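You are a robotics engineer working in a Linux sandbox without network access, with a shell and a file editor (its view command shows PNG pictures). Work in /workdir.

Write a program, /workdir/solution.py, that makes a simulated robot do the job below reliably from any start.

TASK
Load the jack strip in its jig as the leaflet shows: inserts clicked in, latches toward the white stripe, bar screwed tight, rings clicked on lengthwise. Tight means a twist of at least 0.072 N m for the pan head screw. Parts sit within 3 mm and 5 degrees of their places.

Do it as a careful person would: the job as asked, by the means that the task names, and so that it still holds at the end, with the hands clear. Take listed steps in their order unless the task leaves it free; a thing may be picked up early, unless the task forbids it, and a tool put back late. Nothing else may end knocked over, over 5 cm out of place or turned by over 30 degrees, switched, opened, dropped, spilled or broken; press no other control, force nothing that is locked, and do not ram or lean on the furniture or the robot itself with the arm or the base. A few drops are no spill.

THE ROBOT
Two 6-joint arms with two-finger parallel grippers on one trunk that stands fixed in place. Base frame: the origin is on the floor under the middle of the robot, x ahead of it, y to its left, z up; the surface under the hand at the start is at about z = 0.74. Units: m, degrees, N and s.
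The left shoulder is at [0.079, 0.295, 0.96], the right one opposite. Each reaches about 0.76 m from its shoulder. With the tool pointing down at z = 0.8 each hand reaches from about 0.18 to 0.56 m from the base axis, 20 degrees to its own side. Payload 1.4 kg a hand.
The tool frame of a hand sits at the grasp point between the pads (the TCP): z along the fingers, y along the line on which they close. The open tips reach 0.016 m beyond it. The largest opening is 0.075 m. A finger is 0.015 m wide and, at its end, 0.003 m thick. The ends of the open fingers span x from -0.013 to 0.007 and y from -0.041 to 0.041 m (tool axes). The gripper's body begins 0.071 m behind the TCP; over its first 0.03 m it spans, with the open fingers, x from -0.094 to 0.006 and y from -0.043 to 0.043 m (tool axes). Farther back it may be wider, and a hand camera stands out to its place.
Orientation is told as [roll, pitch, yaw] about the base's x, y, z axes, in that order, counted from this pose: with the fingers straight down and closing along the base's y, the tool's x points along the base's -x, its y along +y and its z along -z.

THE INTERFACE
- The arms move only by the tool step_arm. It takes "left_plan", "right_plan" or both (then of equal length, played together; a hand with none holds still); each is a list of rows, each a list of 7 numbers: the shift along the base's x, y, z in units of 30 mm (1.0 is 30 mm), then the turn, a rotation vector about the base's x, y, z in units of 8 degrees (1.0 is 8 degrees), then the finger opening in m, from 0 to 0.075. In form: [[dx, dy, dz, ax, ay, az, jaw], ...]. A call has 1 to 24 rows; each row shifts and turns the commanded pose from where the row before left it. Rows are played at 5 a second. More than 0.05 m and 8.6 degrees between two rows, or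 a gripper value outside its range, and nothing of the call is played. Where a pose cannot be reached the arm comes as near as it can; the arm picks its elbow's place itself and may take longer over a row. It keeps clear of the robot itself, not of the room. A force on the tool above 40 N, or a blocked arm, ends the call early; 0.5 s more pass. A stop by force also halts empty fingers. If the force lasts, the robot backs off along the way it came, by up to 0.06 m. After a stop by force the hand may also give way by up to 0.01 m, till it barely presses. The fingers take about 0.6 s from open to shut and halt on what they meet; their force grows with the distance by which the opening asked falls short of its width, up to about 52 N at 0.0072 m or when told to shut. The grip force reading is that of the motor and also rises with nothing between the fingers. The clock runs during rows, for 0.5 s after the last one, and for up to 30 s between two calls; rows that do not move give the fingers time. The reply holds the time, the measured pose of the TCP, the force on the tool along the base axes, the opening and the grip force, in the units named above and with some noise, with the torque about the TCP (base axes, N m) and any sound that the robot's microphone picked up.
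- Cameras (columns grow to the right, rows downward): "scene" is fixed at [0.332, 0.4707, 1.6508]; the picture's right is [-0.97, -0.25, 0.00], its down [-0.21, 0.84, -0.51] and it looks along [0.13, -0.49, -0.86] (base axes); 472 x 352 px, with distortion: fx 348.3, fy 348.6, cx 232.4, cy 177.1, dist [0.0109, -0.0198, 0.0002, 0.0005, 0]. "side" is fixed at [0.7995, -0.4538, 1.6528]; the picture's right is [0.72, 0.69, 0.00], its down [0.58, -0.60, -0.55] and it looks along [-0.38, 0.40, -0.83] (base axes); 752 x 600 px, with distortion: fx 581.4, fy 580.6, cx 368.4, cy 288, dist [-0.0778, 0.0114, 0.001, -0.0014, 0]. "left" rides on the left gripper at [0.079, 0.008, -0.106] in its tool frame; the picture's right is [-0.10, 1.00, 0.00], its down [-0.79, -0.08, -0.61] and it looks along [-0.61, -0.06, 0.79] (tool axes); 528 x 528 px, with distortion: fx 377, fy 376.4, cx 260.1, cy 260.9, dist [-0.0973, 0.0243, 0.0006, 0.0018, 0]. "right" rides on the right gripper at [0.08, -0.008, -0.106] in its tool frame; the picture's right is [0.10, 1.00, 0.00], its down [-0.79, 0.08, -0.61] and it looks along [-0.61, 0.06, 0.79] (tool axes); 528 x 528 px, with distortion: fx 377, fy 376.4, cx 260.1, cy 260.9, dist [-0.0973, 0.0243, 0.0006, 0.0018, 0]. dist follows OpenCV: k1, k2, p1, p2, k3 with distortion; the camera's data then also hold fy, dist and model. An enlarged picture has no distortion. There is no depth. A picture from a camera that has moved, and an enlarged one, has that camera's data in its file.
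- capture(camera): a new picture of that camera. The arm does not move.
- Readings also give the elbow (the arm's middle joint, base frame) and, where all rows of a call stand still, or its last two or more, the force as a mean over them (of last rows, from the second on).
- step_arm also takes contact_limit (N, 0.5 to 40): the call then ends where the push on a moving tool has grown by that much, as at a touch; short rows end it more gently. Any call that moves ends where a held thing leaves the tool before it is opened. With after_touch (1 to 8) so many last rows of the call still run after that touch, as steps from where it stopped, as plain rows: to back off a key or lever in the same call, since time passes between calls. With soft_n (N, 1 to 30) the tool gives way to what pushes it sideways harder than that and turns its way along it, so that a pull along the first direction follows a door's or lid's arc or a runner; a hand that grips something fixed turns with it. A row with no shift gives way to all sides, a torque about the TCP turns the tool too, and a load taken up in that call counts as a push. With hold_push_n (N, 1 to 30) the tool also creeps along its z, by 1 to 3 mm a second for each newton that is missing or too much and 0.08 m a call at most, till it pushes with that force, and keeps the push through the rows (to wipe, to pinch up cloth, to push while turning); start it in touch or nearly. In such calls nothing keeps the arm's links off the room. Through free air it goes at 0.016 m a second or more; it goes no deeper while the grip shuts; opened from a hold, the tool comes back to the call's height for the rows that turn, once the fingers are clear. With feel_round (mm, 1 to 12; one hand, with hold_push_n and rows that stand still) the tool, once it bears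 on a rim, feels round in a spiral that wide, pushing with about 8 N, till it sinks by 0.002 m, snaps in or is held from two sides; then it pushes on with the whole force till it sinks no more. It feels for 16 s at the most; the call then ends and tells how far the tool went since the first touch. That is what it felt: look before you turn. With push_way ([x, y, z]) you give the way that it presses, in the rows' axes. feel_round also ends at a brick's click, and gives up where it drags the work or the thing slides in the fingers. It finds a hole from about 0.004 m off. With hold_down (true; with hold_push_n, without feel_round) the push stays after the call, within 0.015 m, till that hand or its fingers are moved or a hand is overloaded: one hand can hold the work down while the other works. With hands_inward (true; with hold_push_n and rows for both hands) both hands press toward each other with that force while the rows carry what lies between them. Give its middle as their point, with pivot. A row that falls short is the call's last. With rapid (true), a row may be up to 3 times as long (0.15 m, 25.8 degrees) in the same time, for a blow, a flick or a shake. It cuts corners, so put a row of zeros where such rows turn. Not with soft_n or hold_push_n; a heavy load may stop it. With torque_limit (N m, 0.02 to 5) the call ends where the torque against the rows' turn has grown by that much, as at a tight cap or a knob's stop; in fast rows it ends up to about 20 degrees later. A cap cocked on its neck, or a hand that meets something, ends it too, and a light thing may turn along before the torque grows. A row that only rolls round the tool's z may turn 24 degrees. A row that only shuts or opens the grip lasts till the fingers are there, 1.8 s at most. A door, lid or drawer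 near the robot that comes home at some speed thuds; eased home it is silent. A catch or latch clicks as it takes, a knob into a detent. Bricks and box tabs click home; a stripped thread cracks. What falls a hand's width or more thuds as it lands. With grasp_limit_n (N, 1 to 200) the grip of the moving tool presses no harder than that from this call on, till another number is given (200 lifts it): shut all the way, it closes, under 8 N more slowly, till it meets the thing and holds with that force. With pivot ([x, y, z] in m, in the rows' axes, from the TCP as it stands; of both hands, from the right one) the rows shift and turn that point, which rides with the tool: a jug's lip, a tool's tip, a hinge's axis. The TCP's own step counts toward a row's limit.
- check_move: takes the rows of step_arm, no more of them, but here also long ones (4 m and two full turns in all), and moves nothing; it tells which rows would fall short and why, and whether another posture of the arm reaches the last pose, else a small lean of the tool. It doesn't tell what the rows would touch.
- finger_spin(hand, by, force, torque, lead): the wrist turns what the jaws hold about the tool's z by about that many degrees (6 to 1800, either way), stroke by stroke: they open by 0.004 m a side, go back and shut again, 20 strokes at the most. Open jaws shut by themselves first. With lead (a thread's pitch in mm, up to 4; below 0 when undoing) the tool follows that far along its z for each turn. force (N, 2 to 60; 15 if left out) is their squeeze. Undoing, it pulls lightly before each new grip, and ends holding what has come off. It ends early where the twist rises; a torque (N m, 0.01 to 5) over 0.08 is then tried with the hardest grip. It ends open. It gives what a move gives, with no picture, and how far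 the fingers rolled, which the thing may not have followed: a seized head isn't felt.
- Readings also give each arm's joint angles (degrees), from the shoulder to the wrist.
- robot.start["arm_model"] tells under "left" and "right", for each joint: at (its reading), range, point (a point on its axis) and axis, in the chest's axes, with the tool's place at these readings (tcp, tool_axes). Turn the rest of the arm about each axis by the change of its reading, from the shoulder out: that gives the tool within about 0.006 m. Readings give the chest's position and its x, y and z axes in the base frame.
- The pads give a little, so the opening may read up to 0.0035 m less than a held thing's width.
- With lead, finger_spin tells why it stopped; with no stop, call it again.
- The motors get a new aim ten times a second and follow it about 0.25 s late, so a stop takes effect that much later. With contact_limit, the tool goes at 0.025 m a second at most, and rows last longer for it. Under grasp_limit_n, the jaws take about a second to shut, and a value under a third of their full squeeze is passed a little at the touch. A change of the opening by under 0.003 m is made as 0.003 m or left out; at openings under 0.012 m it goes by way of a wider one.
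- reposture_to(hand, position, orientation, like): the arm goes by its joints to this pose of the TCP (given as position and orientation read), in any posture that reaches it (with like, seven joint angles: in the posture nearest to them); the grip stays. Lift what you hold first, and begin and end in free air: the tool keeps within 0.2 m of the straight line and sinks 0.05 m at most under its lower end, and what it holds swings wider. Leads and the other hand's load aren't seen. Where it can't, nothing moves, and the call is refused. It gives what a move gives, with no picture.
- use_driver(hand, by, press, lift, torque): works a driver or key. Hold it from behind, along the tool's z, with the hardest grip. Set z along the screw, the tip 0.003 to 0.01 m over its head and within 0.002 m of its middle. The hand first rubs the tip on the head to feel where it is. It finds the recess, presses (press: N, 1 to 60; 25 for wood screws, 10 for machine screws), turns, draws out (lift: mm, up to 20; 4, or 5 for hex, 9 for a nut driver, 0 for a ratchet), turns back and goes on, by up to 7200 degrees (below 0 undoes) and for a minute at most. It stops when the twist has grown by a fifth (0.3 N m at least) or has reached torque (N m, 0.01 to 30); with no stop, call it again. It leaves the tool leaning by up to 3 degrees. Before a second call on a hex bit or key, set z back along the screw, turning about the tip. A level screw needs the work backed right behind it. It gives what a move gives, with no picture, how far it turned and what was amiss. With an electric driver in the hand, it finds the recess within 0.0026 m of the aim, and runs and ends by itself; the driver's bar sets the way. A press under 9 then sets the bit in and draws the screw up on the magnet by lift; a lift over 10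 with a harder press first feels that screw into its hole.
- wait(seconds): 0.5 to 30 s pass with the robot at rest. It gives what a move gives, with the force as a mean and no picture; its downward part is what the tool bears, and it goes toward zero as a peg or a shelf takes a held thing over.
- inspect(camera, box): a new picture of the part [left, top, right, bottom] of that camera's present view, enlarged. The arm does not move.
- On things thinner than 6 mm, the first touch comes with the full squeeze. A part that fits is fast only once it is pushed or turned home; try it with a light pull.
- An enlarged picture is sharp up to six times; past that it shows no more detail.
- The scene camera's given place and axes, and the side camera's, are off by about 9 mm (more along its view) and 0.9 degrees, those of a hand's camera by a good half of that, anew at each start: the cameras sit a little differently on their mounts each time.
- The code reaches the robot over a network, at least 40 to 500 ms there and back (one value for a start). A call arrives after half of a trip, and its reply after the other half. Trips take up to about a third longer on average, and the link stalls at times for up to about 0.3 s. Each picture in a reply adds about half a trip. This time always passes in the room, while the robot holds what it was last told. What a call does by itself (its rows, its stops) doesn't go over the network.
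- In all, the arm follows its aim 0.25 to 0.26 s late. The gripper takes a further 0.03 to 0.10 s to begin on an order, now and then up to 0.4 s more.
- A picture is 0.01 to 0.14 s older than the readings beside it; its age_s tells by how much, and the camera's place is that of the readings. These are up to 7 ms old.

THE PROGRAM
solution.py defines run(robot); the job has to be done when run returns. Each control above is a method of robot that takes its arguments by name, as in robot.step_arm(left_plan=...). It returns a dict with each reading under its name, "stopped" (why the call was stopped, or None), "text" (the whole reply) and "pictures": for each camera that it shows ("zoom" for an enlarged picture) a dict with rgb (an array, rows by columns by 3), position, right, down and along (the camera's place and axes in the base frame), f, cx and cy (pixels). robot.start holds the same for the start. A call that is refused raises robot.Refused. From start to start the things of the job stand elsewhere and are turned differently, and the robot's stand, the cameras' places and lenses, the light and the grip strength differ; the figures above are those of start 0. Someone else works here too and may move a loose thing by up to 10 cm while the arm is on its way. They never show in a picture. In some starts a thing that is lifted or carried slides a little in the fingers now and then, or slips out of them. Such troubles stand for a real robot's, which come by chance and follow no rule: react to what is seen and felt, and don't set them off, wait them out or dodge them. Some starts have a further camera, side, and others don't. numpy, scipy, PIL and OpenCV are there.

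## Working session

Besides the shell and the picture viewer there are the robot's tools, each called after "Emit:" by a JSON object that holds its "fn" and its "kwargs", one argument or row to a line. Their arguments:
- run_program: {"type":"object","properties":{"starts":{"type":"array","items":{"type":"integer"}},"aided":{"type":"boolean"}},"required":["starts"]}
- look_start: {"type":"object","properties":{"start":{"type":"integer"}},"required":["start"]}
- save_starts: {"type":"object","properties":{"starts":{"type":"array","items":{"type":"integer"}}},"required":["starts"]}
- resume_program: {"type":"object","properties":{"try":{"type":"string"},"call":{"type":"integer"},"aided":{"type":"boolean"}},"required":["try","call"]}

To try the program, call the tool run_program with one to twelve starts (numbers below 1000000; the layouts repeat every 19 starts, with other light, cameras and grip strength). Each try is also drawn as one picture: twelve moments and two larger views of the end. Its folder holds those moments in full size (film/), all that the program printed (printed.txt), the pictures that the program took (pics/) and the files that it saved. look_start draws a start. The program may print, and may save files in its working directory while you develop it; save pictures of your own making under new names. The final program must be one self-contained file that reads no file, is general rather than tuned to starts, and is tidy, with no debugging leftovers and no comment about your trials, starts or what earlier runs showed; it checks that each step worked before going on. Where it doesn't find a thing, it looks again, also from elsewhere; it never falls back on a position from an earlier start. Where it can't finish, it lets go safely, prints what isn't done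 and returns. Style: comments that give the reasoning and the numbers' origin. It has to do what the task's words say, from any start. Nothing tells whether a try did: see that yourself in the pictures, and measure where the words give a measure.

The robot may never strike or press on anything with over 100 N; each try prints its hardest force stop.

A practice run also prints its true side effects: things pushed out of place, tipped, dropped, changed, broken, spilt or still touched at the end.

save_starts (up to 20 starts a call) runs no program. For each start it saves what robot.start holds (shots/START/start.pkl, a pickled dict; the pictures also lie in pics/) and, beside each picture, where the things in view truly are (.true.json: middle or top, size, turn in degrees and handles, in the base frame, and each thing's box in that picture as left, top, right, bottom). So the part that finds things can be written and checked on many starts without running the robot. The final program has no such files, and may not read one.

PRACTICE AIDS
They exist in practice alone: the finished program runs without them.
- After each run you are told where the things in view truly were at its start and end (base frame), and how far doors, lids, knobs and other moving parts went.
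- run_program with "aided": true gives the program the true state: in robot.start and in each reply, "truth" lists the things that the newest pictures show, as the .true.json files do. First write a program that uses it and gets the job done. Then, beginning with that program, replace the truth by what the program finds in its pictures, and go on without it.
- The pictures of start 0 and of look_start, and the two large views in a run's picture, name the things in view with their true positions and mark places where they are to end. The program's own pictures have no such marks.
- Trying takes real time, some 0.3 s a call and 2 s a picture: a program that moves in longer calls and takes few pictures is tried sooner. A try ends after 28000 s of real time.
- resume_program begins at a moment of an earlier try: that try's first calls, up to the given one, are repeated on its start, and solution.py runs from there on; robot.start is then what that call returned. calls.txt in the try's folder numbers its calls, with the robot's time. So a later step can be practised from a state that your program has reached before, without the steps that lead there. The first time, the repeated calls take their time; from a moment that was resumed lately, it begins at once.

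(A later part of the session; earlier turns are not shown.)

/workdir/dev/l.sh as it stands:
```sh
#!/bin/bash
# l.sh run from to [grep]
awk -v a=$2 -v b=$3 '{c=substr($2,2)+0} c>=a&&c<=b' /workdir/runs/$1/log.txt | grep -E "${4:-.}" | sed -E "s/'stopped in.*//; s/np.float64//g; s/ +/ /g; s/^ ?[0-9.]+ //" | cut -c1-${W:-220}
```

Emit:
{"fn": "run_program", "kwargs": {
  "starts": [83,84,85,86,87,88,89,90,91,92,93,94]
}}

```text
start 83: the program ran to its end; ended at 2877 s after 1550 calls; force stops 0; side effects: none; picture: runs/034_start83/film.png
truly, at the start (base frame, m): cable support bar middle [0.518, 0.228, 0.746], turned -6.0 degrees; blue data jack middle [0.404, 0.278, 0.755], turned -77.0 degrees; yellow phone jack middle [0.424, -0.221, 0.755], turned -89.0 degrees; white coax coupler middle [0.468, 0.374, 0.757], turned -93.0 degrees; blue data jack middle [0.342, -0.274, 0.755], turned 4.0 degrees; green fiber coupler middle [0.412, -0.359, 0.756], turned -107.0 degrees; red alarm jack middle [0.536, 0.284, 0.755], turned 110.0 degrees; blue data jack middle [0.415, 0.354, 0.755], turned -76.0 degrees; white coax coupler middle [0.536, -0.221, 0.757], turned -56.0 degrees; yellow phone jack middle [0.492, -0.253, 0.755], turned 20.0 degrees; green fiber coupler middle [0.657, -0.201, 0.756], turned -102.0 degrees; pan head screw middle [0.6, 0.36, 0.757], turned -90.0 degrees; orange cable ring middle [0.6, -0.245, 0.762], turned 0.0 degrees; pan head screw middle [0.6, 0.31, 0.757], turned -90.0 degrees; orange cable ring middle [0.6, -0.295, 0.762], turned 0.0 degrees; cross screwdriver middle [0.651, -0.432, 0.755], turned 19.0 degrees
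truly, at the end (base frame, m): cable support bar middle [0.505, 0.0, 0.809], turned -90.0 degrees; blue data jack middle [0.505, 0.03, 0.776], turned -90.0 degrees; yellow phone jack middle [0.505, 0.069, 0.776], turned -90.0 degrees; white coax coupler middle [0.505, 0.049, 0.778], turned -90.0 degrees; blue data jack middle [0.505, -0.029, 0.776], turned -90.0 degrees; green fiber coupler middle [0.505, -0.087, 0.777], turned -90.0 degrees; red alarm jack middle [0.505, -0.009, 0.776], turned -90.0 degrees; blue data jack middle [0.505, 0.088, 0.776], turned -90.0 degrees; white coax coupler middle [0.505, -0.048, 0.778], turned -90.0 degrees; yellow phone jack middle [0.505, -0.068, 0.775], turned -90.0 degrees; green fiber coupler middle [0.505, 0.01, 0.777], turned -90.0 degrees; pan head screw middle [0.505, 0.112, 0.804], turned -176.0 degrees; orange cable ring middle [0.505, 0.05, 0.825], turned 90.0 degrees; pan head screw middle [0.505, -0.112, 0.804], turned 154.0 degrees; orange cable ring middle [0.504, -0.05, 0.825], turned 90.0 degrees
the blue insert in port 1: it is no longer where it was seen
the left ring: it missed its hole
All done.

start 84: the program ran to its end; ended at 2630 s after 1564 calls; force stops 0; side effects: none; picture: runs/034_start84/film.png
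truly, at the start (base frame, m): cable support bar middle [0.528, 0.209, 0.746], turned -7.0 degrees; blue data jack middle [0.366, 0.177, 0.755], turned -77.0 degrees; yellow phone jack middle [0.597, -0.124, 0.755], turned -57.0 degrees; white coax coupler middle [0.533, 0.351, 0.757], turned -103.0 degrees; blue data jack middle [0.355, -0.295, 0.755], turned 16.0 degrees; green fiber coupler middle [0.441, -0.35, 0.756], turned -95.0 degrees; red alarm jack middle [0.548, 0.313, 0.755], turned 88.0 degrees; blue data jack middle [0.358, 0.279, 0.755], turned -91.0 degrees; white coax coupler middle [0.41, -0.108, 0.757], turned -56.0 degrees; yellow phone jack middle [0.509, -0.242, 0.755], turned 4.0 degrees; green fiber coupler middle [0.548, -0.247, 0.756], turned -76.0 degrees; orange cable ring middle [0.6, -0.245, 0.762], turned 0.0 degrees; pan head screw middle [0.6, 0.31, 0.757], turned -90.0 degrees; orange cable ring middle [0.6, -0.295, 0.762], turned 0.0 degrees; jack strip middle [0.505, 0.0, 0.784], turned -90.0 degrees; cross screwdriver middle [0.675, -0.416, 0.755], turned 8.0 degrees
truly, at the end (base frame, m): cable support bar middle [0.505, 0.0, 0.81], turned -90.0 degrees; blue data jack middle [0.505, 0.03, 0.776], turned -89.0 degrees; yellow phone jack middle [0.505, 0.069, 0.776], turned -89.0 degrees; white coax coupler middle [0.505, 0.049, 0.778], turned -89.0 degrees; blue data jack middle [0.505, -0.029, 0.776], turned -90.0 degrees; green fiber coupler middle [0.505, -0.087, 0.777], turned -90.0 degrees; red alarm jack middle [0.505, -0.009, 0.776], turned -90.0 degrees; blue data jack middle [0.505, 0.088, 0.776], turned -90.0 degrees; white coax coupler middle [0.505, -0.048, 0.778], turned -90.0 degrees; yellow phone jack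 middle [0.505, -0.068, 0.776], turned -91.0 degrees; green fiber coupler middle [0.505, 0.01, 0.777], turned -90.0 degrees; orange cable ring middle [0.505, 0.05, 0.825], turned 90.0 degrees; pan head screw middle [0.505, -0.112, 0.804], turned -174.0 degrees; orange cable ring middle [0.506, -0.05, 0.825], turned 90.0 degrees
All done.

start 85: the program ran to its end; ended at 2762 s after 1504 calls; force stops 0; side effects: none; picture: runs/034_start85/film.png
truly, at the start (base frame, m): cable support bar middle [0.502, 0.221, 0.746], turned 6.0 degrees; blue data jack middle [0.4, 0.289, 0.755], turned -95.0 degrees; yellow phone jack middle [0.429, -0.263, 0.755], turned -85.0 degrees; white coax coupler middle [0.537, 0.318, 0.757], turned -55.0 degrees; blue data jack middle [0.344, -0.236, 0.755], turned -22.0 degrees; green fiber coupler middle [0.395, -0.321, 0.756], turned -105.0 degrees; red alarm jack middle [0.417, 0.164, 0.755], turned 72.0 degrees; blue data jack middle [0.459, 0.339, 0.755], turned -148.0 degrees; white coax coupler middle [0.526, -0.221, 0.757], turned -113.0 degrees; yellow phone jack middle [0.497, -0.367, 0.755], turned 26.0 degrees; green fiber coupler middle [0.458, -0.185, 0.756], turned -100.0 degrees; pan head screw middle [0.6, 0.36, 0.757], turned -90.0 degrees; orange cable ring middle [0.6, -0.245, 0.762], turned 0.0 degrees; pan head screw middle [0.6, 0.31, 0.757], turned -90.0 degrees; orange cable ring middle [0.6, -0.295, 0.762], turned 0.0 degrees; cross screwdriver middle [0.639, -0.414, 0.755], turned -3.0 degrees
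truly, at the end (base frame, m): cable support bar middle [0.506, 0.0, 0.809], turned -90.0 degrees; blue data jack middle [0.505, 0.03, 0.776], turned -91.0 degrees; yellow phone jack middle [0.506, 0.068, 0.776], turned -91.0 degrees; white coax coupler middle [0.506, 0.049, 0.778], turned -90.0 degrees; blue data jack middle [0.505, -0.029, 0.776], turned -90.0 degrees; green fiber coupler middle [0.505, -0.087, 0.777], turned -90.0 degrees; red alarm jack middle [0.505, -0.009, 0.776], turned -89.0 degrees; blue data jack middle [0.506, 0.088, 0.776], turned -90.0 degrees; white coax coupler middle [0.505, -0.048, 0.778], turned -90.0 degrees; yellow phone jack middle [0.505, -0.068, 0.776], turned -91.0 degrees; green fiber coupler middle [0.505, 0.01, 0.777], turned -90.0 degrees; pan head screw middle [0.506, 0.112, 0.804], turned 65.0 degrees; orange cable ring middle [0.506, 0.05, 0.825], turned 90.0 degrees; pan head screw middle [0.505, -0.112, 0.804], turned 149.0 degrees; orange cable ring middle [0.506, -0.05, 0.825], turned 90.0 degrees
the red insert in port 6: it is no longer where it was seen
All done.

start 86: the program ran to its end; ended at 2477 s after 1450 calls; force stops 0; side effects: none; picture: runs/034_start86/film.png
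truly, at the start (base frame, m): cable support bar middle [0.564, 0.213, 0.746], turned 2.0 degrees; blue data jack middle [0.481, 0.255, 0.755], turned -120.0 degrees; yellow phone jack middle [0.373, -0.193, 0.755], turned -69.0 degrees; white coax coupler middle [0.425, 0.336, 0.757], turned -53.0 degrees; blue data jack middle [0.478, -0.21, 0.755], turned 37.0 degrees; green fiber coupler middle [0.347, -0.276, 0.756], turned -101.0 degrees; red alarm jack middle [0.547, 0.302, 0.755], turned 85.0 degrees; blue data jack middle [0.491, 0.298, 0.755], turned -143.0 degrees; white coax coupler middle [0.42, -0.147, 0.757], turned -73.0 degrees; yellow phone jack middle [0.54, -0.346, 0.755], turned 9.0 degrees; green fiber coupler middle [0.412, -0.313, 0.756], turned -58.0 degrees; pan head screw middle [0.6, 0.36, 0.757], turned -90.0 degrees; orange cable ring middle [0.6, -0.245, 0.762], turned 0.0 degrees; orange cable ring middle [0.6, -0.295, 0.762], turned 0.0 degrees
truly, at the end (base frame, m): cable support bar middle [0.505, 0.0, 0.81], turned -90.0 degrees; blue data jack middle [0.505, 0.029, 0.776], turned -90.0 degrees; yellow phone jack middle [0.505, 0.069, 0.776], turned -90.0 degrees; white coax coupler middle [0.505, 0.049, 0.778], turned -90.0 degrees; blue data jack middle [0.505, -0.029, 0.776], turned -90.0 degrees; green fiber coupler middle [0.505, 0.01, 0.777], turned -90.0 degrees; red alarm jack middle [0.505, -0.01, 0.776], turned -89.0 degrees; blue data jack middle [0.505, 0.088, 0.776], turned -90.0 degrees; white coax coupler middle [0.505, -0.049, 0.778], turned -90.0 degrees; yellow phone jack middle [0.505, -0.068, 0.776], turned -90.0 degrees; green fiber coupler middle [0.505, -0.088, 0.777], turned -90.0 degrees; pan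 head screw middle [0.505, 0.112, 0.804], turned -160.0 degrees; orange cable ring middle [0.505, 0.05, 0.825], turned 89.0 degrees; pan head screw middle [0.505, -0.112, 0.804], turned 163.0 degrees; orange cable ring middle [0.505, -0.05, 0.825], turned 90.0 degrees
the blue insert in port 1: it is no longer where it was seen
All done.

start 87: the program ran to its end; ended at 2721 s after 1654 calls; force stops 0; side effects: none; picture: runs/034_start87/film.png
truly, at the start (base frame, m): cable support bar middle [0.525, 0.185, 0.746], turned -15.0 degrees; blue data jack middle [0.473, 0.253, 0.755], turned -116.0 degrees; yellow phone jack middle [0.382, -0.21, 0.755], turned -31.0 degrees; white coax coupler middle [0.423, 0.305, 0.757], turned -87.0 degrees; blue data jack middle [0.484, -0.214, 0.755], turned -24.0 degrees; green fiber coupler middle [0.465, -0.345, 0.756], turned -76.0 degrees; red alarm jack middle [0.528, 0.261, 0.755], turned 121.0 degrees; blue data jack middle [0.489, 0.312, 0.755], turned -128.0 degrees; white coax coupler middle [0.417, -0.264, 0.757], turned -117.0 degrees; yellow phone jack middle [0.465, -0.264, 0.755], turned 15.0 degrees; green fiber coupler middle [0.529, -0.22, 0.756], turned -121.0 degrees; pan head screw middle [0.6, 0.36, 0.757], turned -90.0 degrees; orange cable ring middle [0.6, -0.245, 0.762], turned 0.0 degrees; orange cable ring middle [0.6, -0.295, 0.762], turned 0.0 degrees; cross screwdriver middle [0.553, -0.429, 0.755], turned 13.0 degrees
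truly, at the end (base frame, m): cable support bar middle [0.505, 0.0, 0.809], turned -90.0 degrees; blue data jack middle [0.505, 0.03, 0.776], turned -89.0 degrees; yellow phone jack middle [0.505, 0.069, 0.776], turned -91.0 degrees; white coax coupler middle [0.505, 0.049, 0.778], turned -90.0 degrees; blue data jack middle [0.505, -0.029, 0.776], turned -90.0 degrees; green fiber coupler middle [0.505, -0.087, 0.777], turned -90.0 degrees; red alarm jack middle [0.505, -0.009, 0.776], turned -90.0 degrees; blue data jack middle [0.505, 0.088, 0.776], turned -90.0 degrees; white coax coupler middle [0.505, -0.048, 0.778], turned -90.0 degrees; yellow phone jack middle [0.505, -0.068, 0.776], turned -90.0 degrees; green fiber coupler middle [0.505, 0.01, 0.777], turned -90.0 degrees; pan head screw middle [0.505, 0.112, 0.804], turned -156.0 degrees; orange cable ring middle [0.505, 0.05, 0.825], turned 89.0 degrees; pan head screw middle [0.505, -0.112, 0.804], turned -101.0 degrees; orange cable ring middle [0.505, -0.05, 0.825], turned 90.0 degrees; cross screwdriver middle [0.553, -0.429, 0.755], turned 13.0 degrees
All done.

start 88: the program ran to its end; ended at 3110 s after 1565 calls; force stops 0; side effects: none; picture: runs/034_start88/film.png
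truly, at the start (base frame, m): cable support bar middle [0.544, 0.203, 0.746], turned 1.0 degrees; blue data jack middle [0.484, 0.265, 0.755], turned -71.0 degrees; yellow phone jack middle [0.401, -0.168, 0.755], turned -45.0 degrees; white coax coupler middle [0.538, 0.377, 0.757], turned -73.0 degrees; blue data jack middle [0.521, -0.244, 0.755], turned 24.0 degrees; green fiber coupler middle [0.428, -0.336, 0.756], turned -68.0 degrees; red alarm jack middle [0.426, 0.273, 0.755], turned 70.0 degrees; blue data jack middle [0.427, 0.335, 0.755], turned -153.0 degrees; white coax coupler middle [0.436, -0.265, 0.757], turned -98.0 degrees; yellow phone jack middle [0.557, -0.31, 0.755], turned -21.0 degrees; green fiber coupler middle [0.423, -0.222, 0.756], turned -93.0 degrees; pan head screw middle [0.6, 0.36, 0.757], turned -90.0 degrees; orange cable ring middle [0.6, -0.245, 0.762], turned 0.0 degrees; orange cable ring middle [0.6, -0.295, 0.762], turned 0.0 degrees; cross screwdriver middle [0.437, -0.444, 0.755], turned 2.0 degrees
truly, at the end (base frame, m): cable support bar middle [0.505, -0.001, 0.809], turned -90.0 degrees; blue data jack middle [0.505, 0.029, 0.776], turned -90.0 degrees; yellow phone jack middle [0.505, 0.068, 0.776], turned -90.0 degrees; white coax coupler middle [0.505, 0.048, 0.778], turned -90.0 degrees; blue data jack middle [0.505, -0.03, 0.776], turned -90.0 degrees; green fiber coupler middle [0.505, -0.088, 0.777], turned -89.0 degrees; red alarm jack middle [0.505, -0.01, 0.777], turned -89.0 degrees; blue data jack middle [0.505, 0.087, 0.776], turned -89.0 degrees; white coax coupler middle [0.505, -0.049, 0.778], turned -90.0 degrees; yellow phone jack middle [0.505, -0.069, 0.776], turned -90.0 degrees; green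 fiber coupler middle [0.505, 0.009, 0.777], turned -90.0 degrees; pan head screw middle [0.505, 0.112, 0.804], turned -150.0 degrees; orange cable ring middle [0.505, 0.049, 0.825], turned 89.0 degrees; pan head screw middle [0.505, -0.112, 0.804], turned -167.0 degrees; orange cable ring middle [0.505, -0.051, 0.825], turned 90.0 degrees; cross screwdriver middle [0.437, -0.444, 0.755], turned 2.0 degrees
the blue insert in port 7: it is no longer where it was seen
All done.

start 89: the program ran to its end; ended at 3317 s after 1570 calls; force stops 0; side effects: none; picture: runs/034_start89/film.png
truly, at the start (base frame, m): cable support bar middle [0.521, 0.198, 0.746], turned 12.0 degrees; blue data jack middle [0.401, 0.289, 0.755], turned -94.0 degrees; yellow phone jack middle [0.423, -0.264, 0.755], turned -75.0 degrees; white coax coupler middle [0.498, 0.366, 0.757], turned -94.0 degrees; blue data jack middle [0.341, -0.187, 0.755], turned 26.0 degrees; green fiber coupler middle [0.494, -0.325, 0.756], turned -97.0 degrees; red alarm jack middle [0.519, 0.297, 0.755], turned 73.0 degrees; blue data jack middle [0.359, 0.326, 0.755], turned -99.0 degrees; white coax coupler middle [0.524, -0.228, 0.757], turned -85.0 degrees; yellow phone jack middle [0.522, -0.27, 0.755], turned 18.0 degrees; green fiber coupler middle [0.431, -0.193, 0.756], turned -99.0 degrees; pan head screw middle [0.6, 0.36, 0.757], turned -90.0 degrees; orange cable ring middle [0.6, -0.245, 0.762], turned 0.0 degrees; pan head screw middle [0.6, 0.31, 0.757], turned -90.0 degrees; orange cable ring middle [0.6, -0.295, 0.762], turned 0.0 degrees; cross screwdriver middle [0.599, -0.415, 0.755], turned -12.0 degrees
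truly, at the end (base frame, m): cable support bar middle [0.505, 0.0, 0.81], turned -90.0 degrees; blue data jack middle [0.505, 0.03, 0.777], turned -91.0 degrees; yellow phone jack middle [0.505, 0.069, 0.776], turned -90.0 degrees; white coax coupler middle [0.505, -0.048, 0.778], turned -90.0 degrees; blue data jack middle [0.505, -0.029, 0.776], turned -90.0 degrees; green fiber coupler middle [0.505, -0.087, 0.777], turned -90.0 degrees; red alarm jack middle [0.505, -0.009, 0.776], turned -89.0 degrees; blue data jack middle [0.505, 0.088, 0.776], turned -90.0 degrees; white coax coupler middle [0.505, 0.049, 0.778], turned -90.0 degrees; yellow phone jack middle [0.505, -0.068, 0.776], turned -90.0 degrees; green fiber coupler middle [0.505, 0.01, 0.777], turned -90.0 degrees; pan head screw middle [0.505, 0.112, 0.804], turned -131.0 degrees; orange cable ring middle [0.505, 0.05, 0.825], turned 90.0 degrees; pan head screw middle [0.505, -0.112, 0.804], turned 173.0 degrees; orange cable ring middle [0.505, -0.05, 0.825], turned 91.0 degrees; cross screwdriver middle [0.599, -0.415, 0.755], turned -12.0 degrees
the white insert in port 8: it is no longer where it was seen
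the white insert in port 8: it is no longer where it was seen
the bar: no hand can get a grip on it
All done.

start 90: the program ran to its end; ended at 2633 s after 1489 calls; force stops 1, the hardest at 43 N; side effects: none; picture: runs/034_start90/film.png
truly, at the start (base frame, m): cable support bar middle [0.53, 0.206, 0.746], turned -9.0 degrees; blue data jack middle [0.388, 0.286, 0.755], turned -92.0 degrees; yellow phone jack middle [0.369, -0.103, 0.755], turned -84.0 degrees; white coax coupler middle [0.542, 0.35, 0.757], turned -69.0 degrees; blue data jack middle [0.363, -0.168, 0.755], turned 2.0 degrees; green fiber coupler middle [0.478, -0.384, 0.756], turned -104.0 degrees; red alarm jack middle [0.546, 0.264, 0.755], turned 76.0 degrees; blue data jack middle [0.441, 0.33, 0.755], turned -107.0 degrees; white coax coupler middle [0.428, -0.26, 0.757], turned -71.0 degrees; yellow phone jack middle [0.551, -0.337, 0.755], turned -13.0 degrees; green fiber coupler middle [0.524, -0.25, 0.756], turned -108.0 degrees; pan head screw middle [0.6, 0.36, 0.757], turned -90.0 degrees; orange cable ring middle [0.6, -0.245, 0.762], turned 0.0 degrees; pan head screw middle [0.6, 0.31, 0.757], turned -90.0 degrees; orange cable ring middle [0.6, -0.295, 0.762], turned 0.0 degrees; cross screwdriver middle [0.601, -0.442, 0.755], turned 9.0 degrees
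truly, at the end (base frame, m): cable support bar middle [0.506, 0.0, 0.809], turned -90.0 degrees; blue data jack middle [0.505, 0.03, 0.775], turned -90.0 degrees; yellow phone jack middle [0.505, 0.069, 0.775], turned -89.0 degrees; white coax coupler middle [0.505, 0.049, 0.778], turned -90.0 degrees; blue data jack middle [0.505, -0.029, 0.776], turned -90.0 degrees; green fiber coupler middle [0.506, -0.087, 0.777], turned -90.0 degrees; red alarm jack middle [0.506, -0.009, 0.777], turned -90.0 degrees; blue data jack middle [0.505, 0.088, 0.776], turned -90.0 degrees; white coax coupler middle [0.505, -0.048, 0.778], turned -90.0 degrees; yellow phone jack middle [0.505, -0.068, 0.776], turned -90.0 degrees; green fiber coupler middle [0.505, 0.01, 0.777], turned -90.0 degrees; pan head screw middle [0.505, 0.112, 0.804], turned -129.0 degrees; orange cable ring middle [0.506, 0.05, 0.825], turned 90.0 degrees; pan head screw middle [0.506, -0.112, 0.804], turned -163.0 degrees; orange cable ring middle [0.506, -0.05, 0.825], turned 89.0 degrees; cross screwdriver middle [0.601, -0.442, 0.755], turned 9.0 degrees
the blue insert in port 4: it is no longer where it was seen
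the white insert in port 3: it landed on something
the white insert in port 3: it landed on something
the white insert in port 3: it landed on something
the white insert in port 3: it is no longer where it was seen
All done.

start 91: the program ran to its end; ended at 2896 s after 1583 calls; force stops 0; side effects: none; picture: runs/034_start91/film.png
truly, at the start (base frame, m): cable support bar middle [0.571, 0.192, 0.746], turned -18.0 degrees; blue data jack middle [0.363, 0.266, 0.755], turned -94.0 degrees; yellow phone jack middle [0.465, -0.193, 0.755], turned -67.0 degrees; white coax coupler middle [0.519, 0.377, 0.757], turned -88.0 degrees; blue data jack middle [0.387, -0.155, 0.755], turned 33.0 degrees; green fiber coupler middle [0.356, -0.276, 0.756], turned -100.0 degrees; red alarm jack middle [0.467, 0.27, 0.755], turned 54.0 degrees; blue data jack middle [0.502, 0.336, 0.755], turned -123.0 degrees; white coax coupler middle [0.549, -0.198, 0.757], turned -90.0 degrees; yellow phone jack middle [0.434, -0.367, 0.755], turned -28.0 degrees; green fiber coupler middle [0.539, -0.299, 0.756], turned -124.0 degrees; pan head screw middle [0.6, 0.36, 0.757], turned -90.0 degrees; orange cable ring middle [0.6, -0.245, 0.762], turned 0.0 degrees; orange cable ring middle [0.6, -0.295, 0.762], turned 0.0 degrees
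truly, at the end (base frame, m): cable support bar middle [0.505, -0.001, 0.809], turned -90.0 degrees; blue data jack middle [0.505, 0.029, 0.776], turned -91.0 degrees; yellow phone jack middle [0.505, 0.068, 0.776], turned -90.0 degrees; white coax coupler middle [0.505, 0.048, 0.778], turned -90.0 degrees; blue data jack middle [0.505, -0.03, 0.776], turned -90.0 degrees; green fiber coupler middle [0.505, 0.009, 0.777], turned -90.0 degrees; red alarm jack middle [0.505, -0.01, 0.776], turned -90.0 degrees; blue data jack middle [0.505, 0.087, 0.776], turned -90.0 degrees; white coax coupler middle [0.505, -0.049, 0.778], turned -90.0 degrees; yellow phone jack middle [0.505, -0.069, 0.777], turned -90.0 degrees; green fiber coupler middle [0.505, -0.088, 0.777], turned -90.0 degrees; pan head screw middle [0.505, 0.111, 0.804], turned -128.0 degrees; orange cable ring middle [0.505, 0.049, 0.825], turned 90.0 degrees; pan head screw middle [0.505, -0.113, 0.804], turned 173.0 degrees; orange cable ring middle [0.505, -0.051, 0.825], turned 90.0 degrees
the red insert in port 6: it is no longer where it was seen
All done.

start 92: the program ran to its end; ended at 2514 s after 1374 calls; force stops 0; side effects: none; picture: runs/034_start92/film.png
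truly, at the start (base frame, m): cable support bar middle [0.562, 0.195, 0.746], turned 1.0 degrees; blue data jack middle [0.384, 0.261, 0.755], turned -79.0 degrees; yellow phone jack middle [0.349, -0.141, 0.755], turned -65.0 degrees; white coax coupler middle [0.434, 0.284, 0.757], turned -123.0 degrees; blue data jack middle [0.555, -0.173, 0.755], turned 23.0 degrees; green fiber coupler middle [0.411, -0.238, 0.756], turned -114.0 degrees; red alarm jack middle [0.485, 0.284, 0.755], turned 98.0 degrees; blue data jack middle [0.535, 0.284, 0.755], turned -109.0 degrees; white coax coupler middle [0.611, -0.154, 0.757], turned -61.0 degrees; yellow phone jack middle [0.455, -0.225, 0.755], turned 34.0 degrees; green fiber coupler middle [0.433, -0.317, 0.756], turned -76.0 degrees; pan head screw middle [0.6, 0.36, 0.757], turned -90.0 degrees; orange cable ring middle [0.6, -0.245, 0.762], turned 0.0 degrees; pan head screw middle [0.6, 0.31, 0.757], turned -90.0 degrees; orange cable ring middle [0.6, -0.295, 0.762], turned 0.0 degrees; cross screwdriver middle [0.518, -0.417, 0.755], turned -4.0 degrees
truly, at the end (base frame, m): cable support bar middle [0.505, 0.0, 0.809], turned -90.0 degrees; blue data jack middle [0.505, 0.029, 0.776], turned -90.0 degrees; yellow phone jack middle [0.505, 0.069, 0.777], turned -90.0 degrees; white coax coupler middle [0.505, 0.049, 0.778], turned -90.0 degrees; blue data jack middle [0.505, -0.029, 0.776], turned -91.0 degrees; green fiber coupler middle [0.505, 0.01, 0.777], turned -90.0 degrees; red alarm jack middle [0.505, -0.01, 0.776], turned -90.0 degrees; blue data jack middle [0.505, 0.088, 0.776], turned -90.0 degrees; white coax coupler middle [0.505, -0.048, 0.778], turned -90.0 degrees; yellow phone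 jack middle [0.505, -0.068, 0.776], turned -90.0 degrees; green fiber coupler middle [0.505, -0.087, 0.777], turned -90.0 degrees; pan head screw middle [0.505, 0.112, 0.804], turned 73.0 degrees; orange cable ring middle [0.505, 0.05, 0.825], turned 90.0 degrees; pan head screw middle [0.505, -0.112, 0.804], turned -174.0 degrees; orange cable ring middle [0.505, -0.05, 0.825], turned 90.0 degrees; cross screwdriver middle [0.518, -0.417, 0.755], turned -4.0 degrees
the left ring: it missed its hole
All done.

start 93: the program ran to its end; ended at 2860 s after 1485 calls; force stops 0; side effects: none; picture: runs/034_start93/film.png
truly, at the start (base frame, m): cable support bar middle [0.591, 0.211, 0.746], turned 0.0 degrees; blue data jack middle [0.372, 0.293, 0.755], turned -97.0 degrees; yellow phone jack middle [0.355, -0.106, 0.755], turned -99.0 degrees; white coax coupler middle [0.436, 0.244, 0.757], turned -80.0 degrees; blue data jack middle [0.454, -0.179, 0.755], turned -22.0 degrees; green fiber coupler middle [0.355, -0.321, 0.756], turned -129.0 degrees; red alarm jack middle [0.436, 0.288, 0.755], turned 72.0 degrees; blue data jack middle [0.5, 0.361, 0.755], turned -98.0 degrees; white coax coupler middle [0.415, -0.267, 0.757], turned -69.0 degrees; yellow phone jack middle [0.462, -0.302, 0.755], turned 3.0 degrees; green fiber coupler middle [0.55, -0.284, 0.756], turned -95.0 degrees; pan head screw middle [0.6, 0.36, 0.757], turned -90.0 degrees; orange cable ring middle [0.6, -0.245, 0.762], turned 0.0 degrees; pan head screw middle [0.6, 0.31, 0.757], turned -90.0 degrees; orange cable ring middle [0.6, -0.295, 0.762], turned 0.0 degrees; cross screwdriver middle [0.511, -0.423, 0.755], turned -16.0 degrees
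truly, at the end (base frame, m): cable support bar middle [0.505, 0.0, 0.809], turned -90.0 degrees; blue data jack middle [0.505, 0.03, 0.776], turned -90.0 degrees; yellow phone jack middle [0.505, 0.069, 0.776], turned -91.0 degrees; white coax coupler middle [0.505, 0.049, 0.778], turned -90.0 degrees; blue data jack middle [0.505, -0.029, 0.776], turned -90.0 degrees; green fiber coupler middle [0.505, -0.087, 0.777], turned -91.0 degrees; red alarm jack middle [0.505, -0.009, 0.776], turned -90.0 degrees; blue data jack middle [0.505, 0.088, 0.776], turned -90.0 degrees; white coax coupler middle [0.505, -0.048, 0.778], turned -90.0 degrees; yellow phone jack middle [0.505, -0.068, 0.776], turned -90.0 degrees; green fiber coupler middle [0.505, 0.01, 0.777], turned -90.0 degrees; pan head screw middle [0.505, 0.112, 0.804], turned -159.0 degrees; orange cable ring middle [0.505, 0.05, 0.825], turned 90.0 degrees; pan head screw middle [0.505, -0.112, 0.804], turned 150.0 degrees; orange cable ring middle [0.505, -0.05, 0.825], turned 90.0 degrees; cross screwdriver middle [0.511, -0.423, 0.755], turned -16.0 degrees
the blue insert in port 1: it is no longer where it was seen
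All done.

start 94: the program ran to its end; ended at 2634 s after 1503 calls; force stops 0; side effects: none; picture: runs/034_start94/film.png
truly, at the start (base frame, m): cable support bar middle [0.489, 0.23, 0.746], turned -6.0 degrees; blue data jack middle [0.429, 0.294, 0.755], turned -100.0 degrees; yellow phone jack middle [0.534, -0.227, 0.755], turned -104.0 degrees; white coax coupler middle [0.541, 0.352, 0.757], turned -83.0 degrees; blue data jack middle [0.354, -0.261, 0.755], turned 11.0 degrees; green fiber coupler middle [0.398, -0.317, 0.756], turned -112.0 degrees; red alarm jack middle [0.482, 0.279, 0.755], turned 94.0 degrees; blue data jack middle [0.548, 0.28, 0.755], turned -111.0 degrees; white coax coupler middle [0.583, -0.132, 0.757], turned -105.0 degrees; yellow phone jack middle [0.49, -0.316, 0.755], turned -12.0 degrees; green fiber coupler middle [0.549, -0.302, 0.756], turned -91.0 degrees; pan head screw middle [0.6, 0.36, 0.757], turned -90.0 degrees; orange cable ring middle [0.6, -0.245, 0.762], turned 0.0 degrees; pan head screw middle [0.6, 0.31, 0.757], turned -90.0 degrees; orange cable ring middle [0.6, -0.295, 0.762], turned 0.0 degrees; cross screwdriver middle [0.603, -0.429, 0.755], turned -3.0 degrees
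truly, at the end (base frame, m): cable support bar middle [0.505, -0.001, 0.809], turned -90.0 degrees; blue data jack middle [0.505, 0.088, 0.776], turned -91.0 degrees; yellow phone jack middle [0.505, 0.068, 0.776], turned -90.0 degrees; white coax coupler middle [0.505, 0.049, 0.778], turned -90.0 degrees; blue data jack middle [0.505, -0.029, 0.776], turned -90.0 degrees; green fiber coupler middle [0.505, -0.088, 0.777], turned -90.0 degrees; red alarm jack middle [0.505, -0.01, 0.776], turned -88.0 degrees; blue data jack middle [0.505, 0.029, 0.776], turned -90.0 degrees; white coax coupler middle [0.505, -0.049, 0.778], turned -90.0 degrees; yellow phone jack middle [0.505, -0.068, 0.776], turned -90.0 degrees; green fiber coupler middle [0.505, 0.01, 0.777], turned -90.0 degrees; pan head screw middle [0.505, 0.112, 0.804], turned 112.0 degrees; orange cable ring middle [0.505, 0.049, 0.825], turned 90.0 degrees; pan head screw middle [0.505, -0.112, 0.804], turned -132.0 degrees; orange cable ring middle [0.505, -0.051, 0.825], turned 90.0 degrees; cross screwdriver middle [0.603, -0.429, 0.755], turned -3.0 degrees
the blue insert in port 4: it is no longer where it was seen
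All done.
```

```bash
cd /workdir && cp -r src old/src10 && ls runs/034_start84 runs/034_start84/film | head -40; cd dev; python3 pk2.py '034*'; python3 rl.py '034*'
```

```text
runs/034_start84:
calls.txt
dev.pkl
film
film.png
ground.png
log.txt
pics
printed.txt
solution.py

runs/034_start84/film:
00_0s.png
01_56s.png
02_133s.png
03_215s.png
04_353s.png
05_681s.png
06_842s.png
07_1154s.png
08_1420s.png
09_1752s.png
10_2398s.png
11_2630s.png
83 c592 -20.,-16.: [n6 z0.6 y est-1 true?] held -0,-0 true?
83 c989 -36.,30.: [n21 z0.8 y est-7 true?]R [n15 z-0.9 y est3 true?] held 4,1 true?
84 c535 5.,-106.:RR [n18 z1.8 y est1 true?] held 1,0 true?
84 c992 -34.,-0.:R [n12 z1.5 y est-0 true?] held -1,0 true?
85 c539 10.,-106.:R [n23 z2.3 y est-1 true?] held -1,0 true?
85 c914 -35.,30.: [n16 z1.2 y est-11 true?] (-12) (-12) (-12) (-12) (-11) (-11) (-12) (-11) [n18 z2. y est6 true?] [n18 z1.1 y est-17 true?]R [n11 z-0.1 y est-0 true?] held 2,0 true?
86 c518 10.,120.:R [n25 z0.8 y est0 true?] held 0,-1 true?
86 c936 -35.,45.: [n16 z1.4 y est-9 true?] (-12) (-12) (-12) (-11) [n8 z1.7 y est-2 true?] held -2,1 true?
87 c627 10.,120.:R [n17 z1.6 y est-4 true?] held -4,-1 true?
87 c1051 -35.,-60.: [n13 z1.6 y est6 true?] [n5 z1.8 y est2 true?] held 3,-0 true?
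88 c589 5.,119.: [n12 z-0.3 y est0 true?] held -0,-1 true?
88 c983 -35.,-1.:R [n12 z0. y est-0 true?] held -1,-0 true?
89 c711 0.,120.: [n19 z0.2 y est-0 true?] held 0,-1 true?
89 c1093 -35.,14.:R [n9 z1.4 y est1 true?] held 1,0 true?
90 c713 5.,120.: [n7 z0.5 y est-1 true?] held 0,-1 true?
90 c1035 -34.,-0.: [n3 z1.5 y est-0 true?] held -1,0 true?
91 c564 10.,119.:R [n16 z0.9 y est-6 true?] [n10 z1.5 y est-10 true?] (-11) (-11) (-11) (-11) (-11) (-12) (-11) (-11) [n18 z1.5 y est-11 true?] (-11) (-12) (-12) (-12) (-12) (-11) (-11) (-11) [n18 z1.2 y est-3 true?] held -2,0 true?
91 c994 -35.,30.: [n18 z2.1 y est-4 true?] held -3,2 true?
92 c510 5.,-106.: [n7 z1.8 y est8 true?] [n2 z1.9 y est8 true?] (11)R (12) (12) (12) (12) (12) [n11 z1.7 y est-4 true?] held -4,1 true?
92 c864 -34.,-1.: [n6 z1.5 y est1 true?] held 0,-0 true?
93 c538 5.,119.: [n11 z-0.7 y est0 true?] held 0,-1 true?
93 c902 -35.,30.: [n17 z1.5 y est8 true?] [n8 z1.3 y est2 true?] held 2,-0 true?
94 c556 10.,-106.:R [n23 z1.6 y est1 true?] held 2,-1 true?
94 c948 -35.,-30.: [n14 z2.5 y est6 true?]R [n6 z0.1 y est-1 true?] held -1,1 true?
03483 c605 left  l -20. -16. held -0.38 -0.06 cost 2.623 tip 5.8,0.2,23.4 n 7 | -0.1,0.2,-0.7 | NECK 43.50
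03483 c1047 right l -36. 30. held 3.62 0.92 cost 8.603 tip 10.5,-0.4,20.7 n 4 | -0.2,1.1,-0.4 | NECK 43.68
03484 c566 left  l 5. -106. held 0.95 0.22 cost 1.326 tip 1.1,0.1,22.4 n 7 | 0.1,-1.1,0.4 | NECK 43.67
03484 c1014 right l -34. -0. held -0.51 0.26 cost 4.418 tip 10.6,0.3,21.8 n 5 | 0.0,-0.8,-1.9 | NECK 43.78
03485 c576 left  l 10. -106. held -0.94 0.15 cost 1.277 tip 2.2,0.5,23.6 n 5 | -0.1,-0.2,1.3 | NECK 43.85
03485 c1014 right l -35. 30. held 1.85 0.2 cost 6.204 tip 9.4,0.3,21.3 n 12 | -0.7,1.7,-0.2 | NECK 43.70
03486 c557 left  l 10. 120. held 0.06 -0.63 cost 0.248 tip 2.6,-0.2,23.5 n 4 | -0.0,-0.5,0.4 | NECK 43.78
03486 c979 right l -35. 45. held -2.46 1.2 cost 10.53 tip 10.5,0.2,20.1 n 8 | -0.1,0.5,4.3 -0.1,0.5,1.9 -0.2,0.6,-0.6 | NECK 43.72
03487 c656 left  l 10. 120. held -4.28 -0.54 cost 4.908 tip 2.2,0.7,23.9 n 4 | 0.4,-0.4,0.5 | NECK 43.85
03487 c1087 right l -35. -60. held 2.54 -0.26 cost 9.817 tip 8.0,-0.4,22.2 n 4 | 0.0,-0.2,-1.1 | NECK 43.85
03488 c609 left  l 5. 119. held -0.21 -0.83 cost 0.375 tip 3.5,0.1,23.3 n 9 | -0.1,-0.4,0.0 | NECK 43.85
03488 c1006 right l -35. -1. held -0.82 -0.04 cost 5.608 tip 9.1,0.1,21.7 n 9 | -0.7,0.3,2.6 -0.0,0.2,1.1 | NECK 43.78
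03489 c740 left  l 0. 120. held 0.01 -0.81 cost 0.002 tip 1.5,0.1,23.5 n 7 | -0.1,-0.3,2.8 0.1,-0.4,0.9 | NECK 43.85
03489 c1111 right l -35. 14. held 0.72 0.16 cost 4.806 tip 10.2,-0.1,20.6 n 9 | -0.0,-0.7,-1.5 | NECK 43.70
03490 c727 left  l 5. 120. held 0.01 -0.58 cost 0.074 tip 1.6,0.1,22.0 n 5 | 0.2,-0.6,1.0 | NECK 43.66
03490 c1045 right l -34. -0. held -1.39 0.13 cost 5.493 tip 9.7,0.1,21.1 n 6 | -0.1,0.6,-0.1 | NECK 43.72
03491 c663 left  l 10. 119. held -2.36 0.22 cost 2.860 tip 3.7,0.6,23.8 n 5 | 0.3,-0.4,1.6 | NECK 43.70
03491 c1026 right l -35. 30. held -2.85 1.52 cost 13.04 tip 11.9,0.9,19.4 n 10 | -0.3,0.8,-0.5 | NECK 43.76
03492 c546 left  l 5. -106. held -3.52 0.91 cost 3.734 tip 3.4,0.7,23.0 n 5 | 0.3,-0.4,0.2 | NECK 43.69
03492 c878 right l -34. -1. held 0.1 -0.18 cost 6.313 tip 10.6,-0.2,20.8 n 4 | 0.5,0.4,1.3 | NECK 43.68
03493 c558 left  l 5. 119. held 0.08 -0.69 cost 0.142 tip 3.0,-0.4,23.0 n 5 | -0.2,-0.2,-0.0 | NECK 43.66
03493 c946 right l -35. 30. held 2.48 -0.04 cost 7.696 tip 9.1,-0.6,21.4 n 11 | -0.1,1.1,1.2 | NECK 43.85
03494 c593 left  l 10. -106. held 1.59 -0.55 cost 1.961 tip 0.3,-0.1,24.0 n 9 | 1.1,-0.7,2.6 -0.3,-0.3,0.0 | NECK 43.59
03494 c986 right l -35. -30. held -0.99 0.61 cost 14.52 tip 8.1,0.3,21.5 n 9 | -0.8,1.2,0.7 | NECK 43.68
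```

View /workdir/runs/034_start84/film.png

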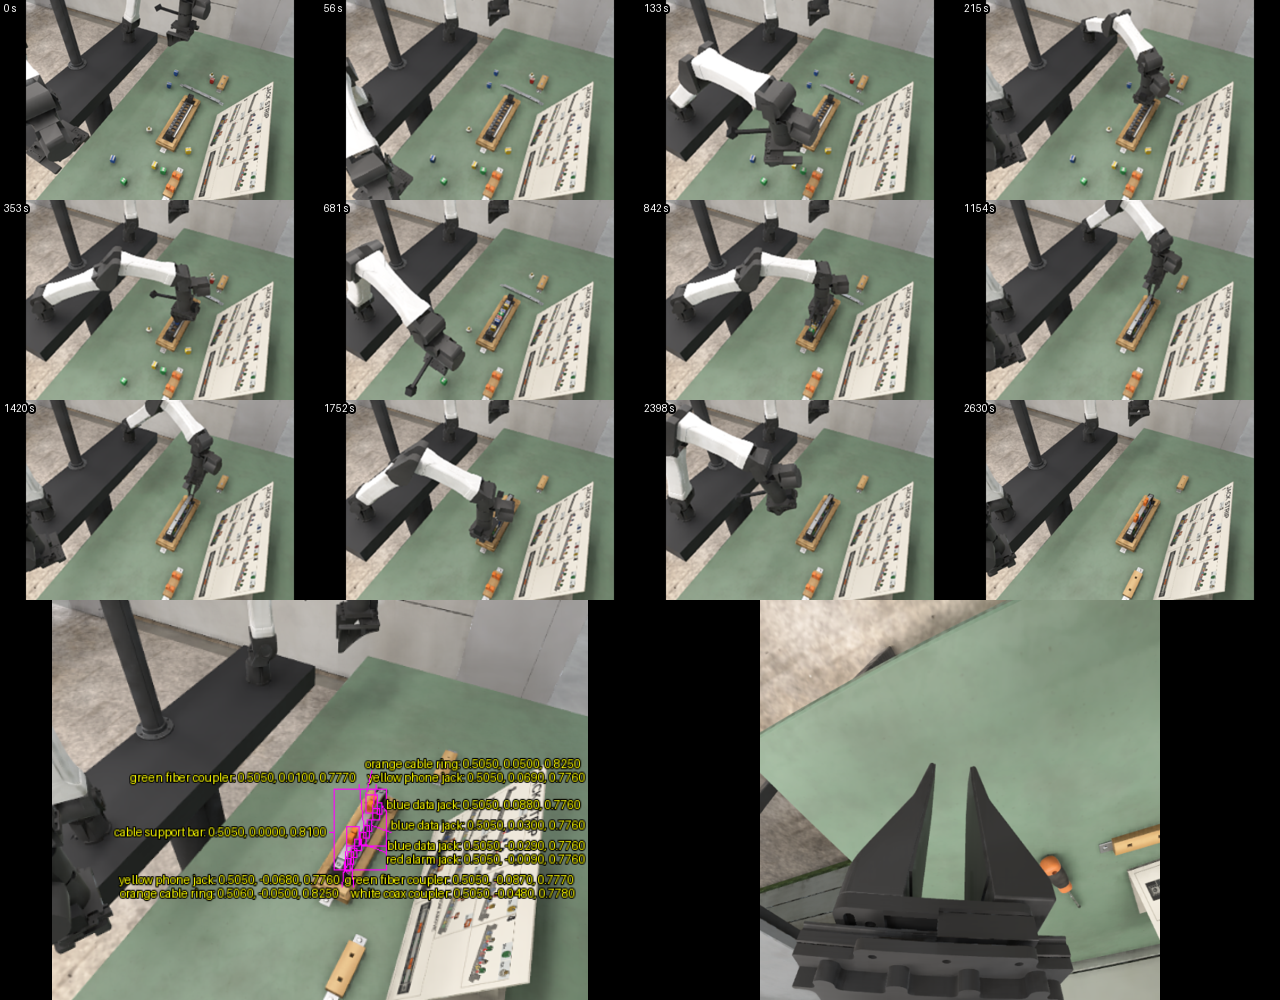

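```bash
cd /workdir/dev && for s in 83 84 85 86 87 88 89 90 91 92 93 94; do echo "== $s: $(grep -E 'CROSS' ../runs/034_start$s/log.txt | awk '{printf "%s(%s,%s) ", $1,$3,$4}') $(grep -cE 'RESEAT' ../runs/034_start$s/log.txt) reseats, $(grep -c PRESS ../runs/034_start$s/log.txt) presses"; done; W=150 ./l.sh 034_start84 880 975 'NECK|CROSS|RESULT|fit spot|STEP' | tail -22; ls ../runs/034_start84/pics | wc -l; cat d.py | head -30
```

```text
== 83: 1816.3(CROSS,4) 2570.9(CROSS,10)  0 reseats, 0 presses
== 84: 1634.7(CROSS,3) 2305.6(CROSS,4) 2348.5(CROSS,12) 2390.5(CROSS,13) 2433.0(CROSS,2)  0 reseats, 0 presses
== 85: 1700.7(CROSS,15) 1743.3(CROSS,5) 2546.5(CROSS,5)  0 reseats, 0 presses
== 86: 1544.2(CROSS,11) 1582.0(CROSS,16) 1618.1(CROSS,1) 2283.3(CROSS,0)  0 reseats, 0 presses
== 87: 1709.6(CROSS,1) 2434.7(CROSS,3) 2478.5(CROSS,18) 2521.8(CROSS,1)  0 reseats, 0 presses
== 88: 1984.1(CROSS,2) 2866.3(CROSS,3)  0 reseats, 0 presses
== 89: 2209.4(CROSS,3) 2252.8(CROSS,24) 2300.3(CROSS,0) 3115.8(CROSS,0)  0 reseats, 0 presses
== 90: 1765.7(CROSS,6) 2421.3(CROSS,1)  0 reseats, 0 presses
== 91: 1806.4(CROSS,3) 2566.4(CROSS,1) 2616.9(CROSS,13) 2664.3(CROSS,15) 2712.2(CROSS,0)  0 reseats, 0 presses
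== 92: 1578.2(CROSS,10) 2250.3(CROSS,1)  0 reseats, 0 presses
== 93: 1764.5(CROSS,0) 2570.5(CROSS,28) 2619.3(CROSS,0)  0 reseats, 0 presses
== 94: 1682.6(CROSS,1) 2423.4(CROSS,0)  0 reseats, 0 presses
c881 RESULT turned
c888 RESULT turned
c897 RESULT turned
c906 RESULT turned
c911 fit spot p372 screw [ 0.2 111.5 29.6 -0.9 -0.1 -0. ] 0.44 [ 0.17 -0.53 -0.54 -0.89 -0.1 -0. ]
c912 NECK 39.50
c921 RESULT resisted
c926 fit spot p376 screw [ 0.1 111.7 29.5 -0.5 0.1 0. ] 0.43 [ 0.07 -0.31 -0.19 -0.52 0.12 0.02]
c927 NECK 39.31
c936 RESULT turned
c943 RESULT turned
c951 RESULT resisted
c956 fit spot p380 screw [ 0.1 111.1 29.5 -1.5 -0.1 0.1] 0.43 [ 0.05 -0.86 0.07 -1.54 -0.06 0.14]
c957 NECK 39.39
c967 RESULT resisted
c972 fit spot p384 screw [ 0.1 111.6 29.1 -0.7 -0.2 0.2] 0.42 [ 0.06 -0.42 -0.43 -0.71 -0.17 0.17]
c973 NECK 38.96
750
from w import *
# d.py run cols scale p55[:tag] ...
R=Run(sys.argv[1]);ims=[];k=float(sys.argv[3])
for a in sys.argv[4:]:
    n,_,tag=a.partition(':');n=int(n.lstrip('p'));F=[f for f in R.fits if f['pic']==n and f['tag']!='latch' and (not tag or f['tag']==tag)]
    ims.append(overlay(R.pic(n,not F or F[0]['kind']!='fingers'),[(SHAPES[f['kind']],f['frame']) for f in F[-1:]],k,[(SHAPES[a],b) for f in F[-1:] for a,b in f['others']],spacing=5,text='p%d '%n+' '.join('%s %.2f'%(f['tag'],f['score']) for f in F)))
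grid(ims,int(sys.argv[2]));print(ims[0].shape)
```

```bash
cd /workdir/dev && grep -nE 'STEP|TROUBLE' ../runs/034_start90/log.txt | head -40; grep -nE 'STEP|TROUBLE' ../runs/034_start89/log.txt | head -40
```

```text
138: 172.7 c85 STEP the blue insert in port 1 0
185: 216.2 c113 STEP the blue insert in port 4 0
191: 225.9 c116 TROUBLE it is no longer where it was seen
192: 225.9 c116 STEP the blue insert in port 4 1
271: 295.6 c164 STEP the blue insert in port 7 0
329: 363.8 c199 STEP the red insert in port 6 0
400: 436.8 c243 STEP the yellow insert in port 2 0
500: 513.9 c303 STEP the yellow insert in port 9 0
578: 594.1 c349 STEP the green insert in port 5 0
635: 647.6 c385 STEP the green insert in port 10 0
703: 703.2 c427 STEP the white insert in port 3 0
771: 765.6 c466 TROUBLE it landed on something
772: 765.6 c466 STEP the white insert in port 3 1
834: 822.1 c503 TROUBLE it landed on something
835: 822.1 c503 STEP the white insert in port 3 2
893: 878.6 c538 TROUBLE it landed on something
894: 878.6 c538 STEP the white insert in port 3 3
919: 910.6 c556 TROUBLE it is no longer where it was seen
920: 910.6 c556 STEP the white insert in port 3 4
1030:1037.9 c627 STEP the white insert in port 8 0
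1097:1100.4 c669 STEP the bar 0
1174:1165.3 c713 STEP the left screw 0
1610:1776.0 c1035 STEP the right screw 0
2076:2432.2 c1380 STEP the left ring 0
2141:2496.2 c1419 STEP the right ring 0
133: 200.2 c80 STEP the blue insert in port 1 0
206: 280.3 c122 STEP the blue insert in port 4 0
271: 359.6 c160 STEP the blue insert in port 7 0
344: 450.5 c205 STEP the red insert in port 6 0
414: 539.1 c247 STEP the yellow insert in port 2 0
501: 643.8 c299 STEP the yellow insert in port 9 0
562: 707.0 c335 STEP the green insert in port 5 0
627: 779.2 c375 STEP the green insert in port 10 0
667: 828.5 c401 STEP the white insert in port 3 0
731: 899.9 c441 STEP the white insert in port 8 0
737: 909.3 c444 TROUBLE it is no longer where it was seen
738: 909.3 c444 STEP the white insert in port 8 1
823:1072.7 c504 TROUBLE it is no longer where it was seen
824:1072.7 c504 STEP the white insert in port 8 2
989:1325.3 c617 STEP the bar 0
991:1325.3 c617 TROUBLE no hand can get a grip on it
992:1325.3 c617 STEP the bar 1
1149:1512.9 c711 STEP the left screw 0
1659:2312.9 c1093 STEP the right screw 0
2177:3128.5 c1483 STEP the left ring 0
2242:3204.4 c1522 STEP the right ring 0
```

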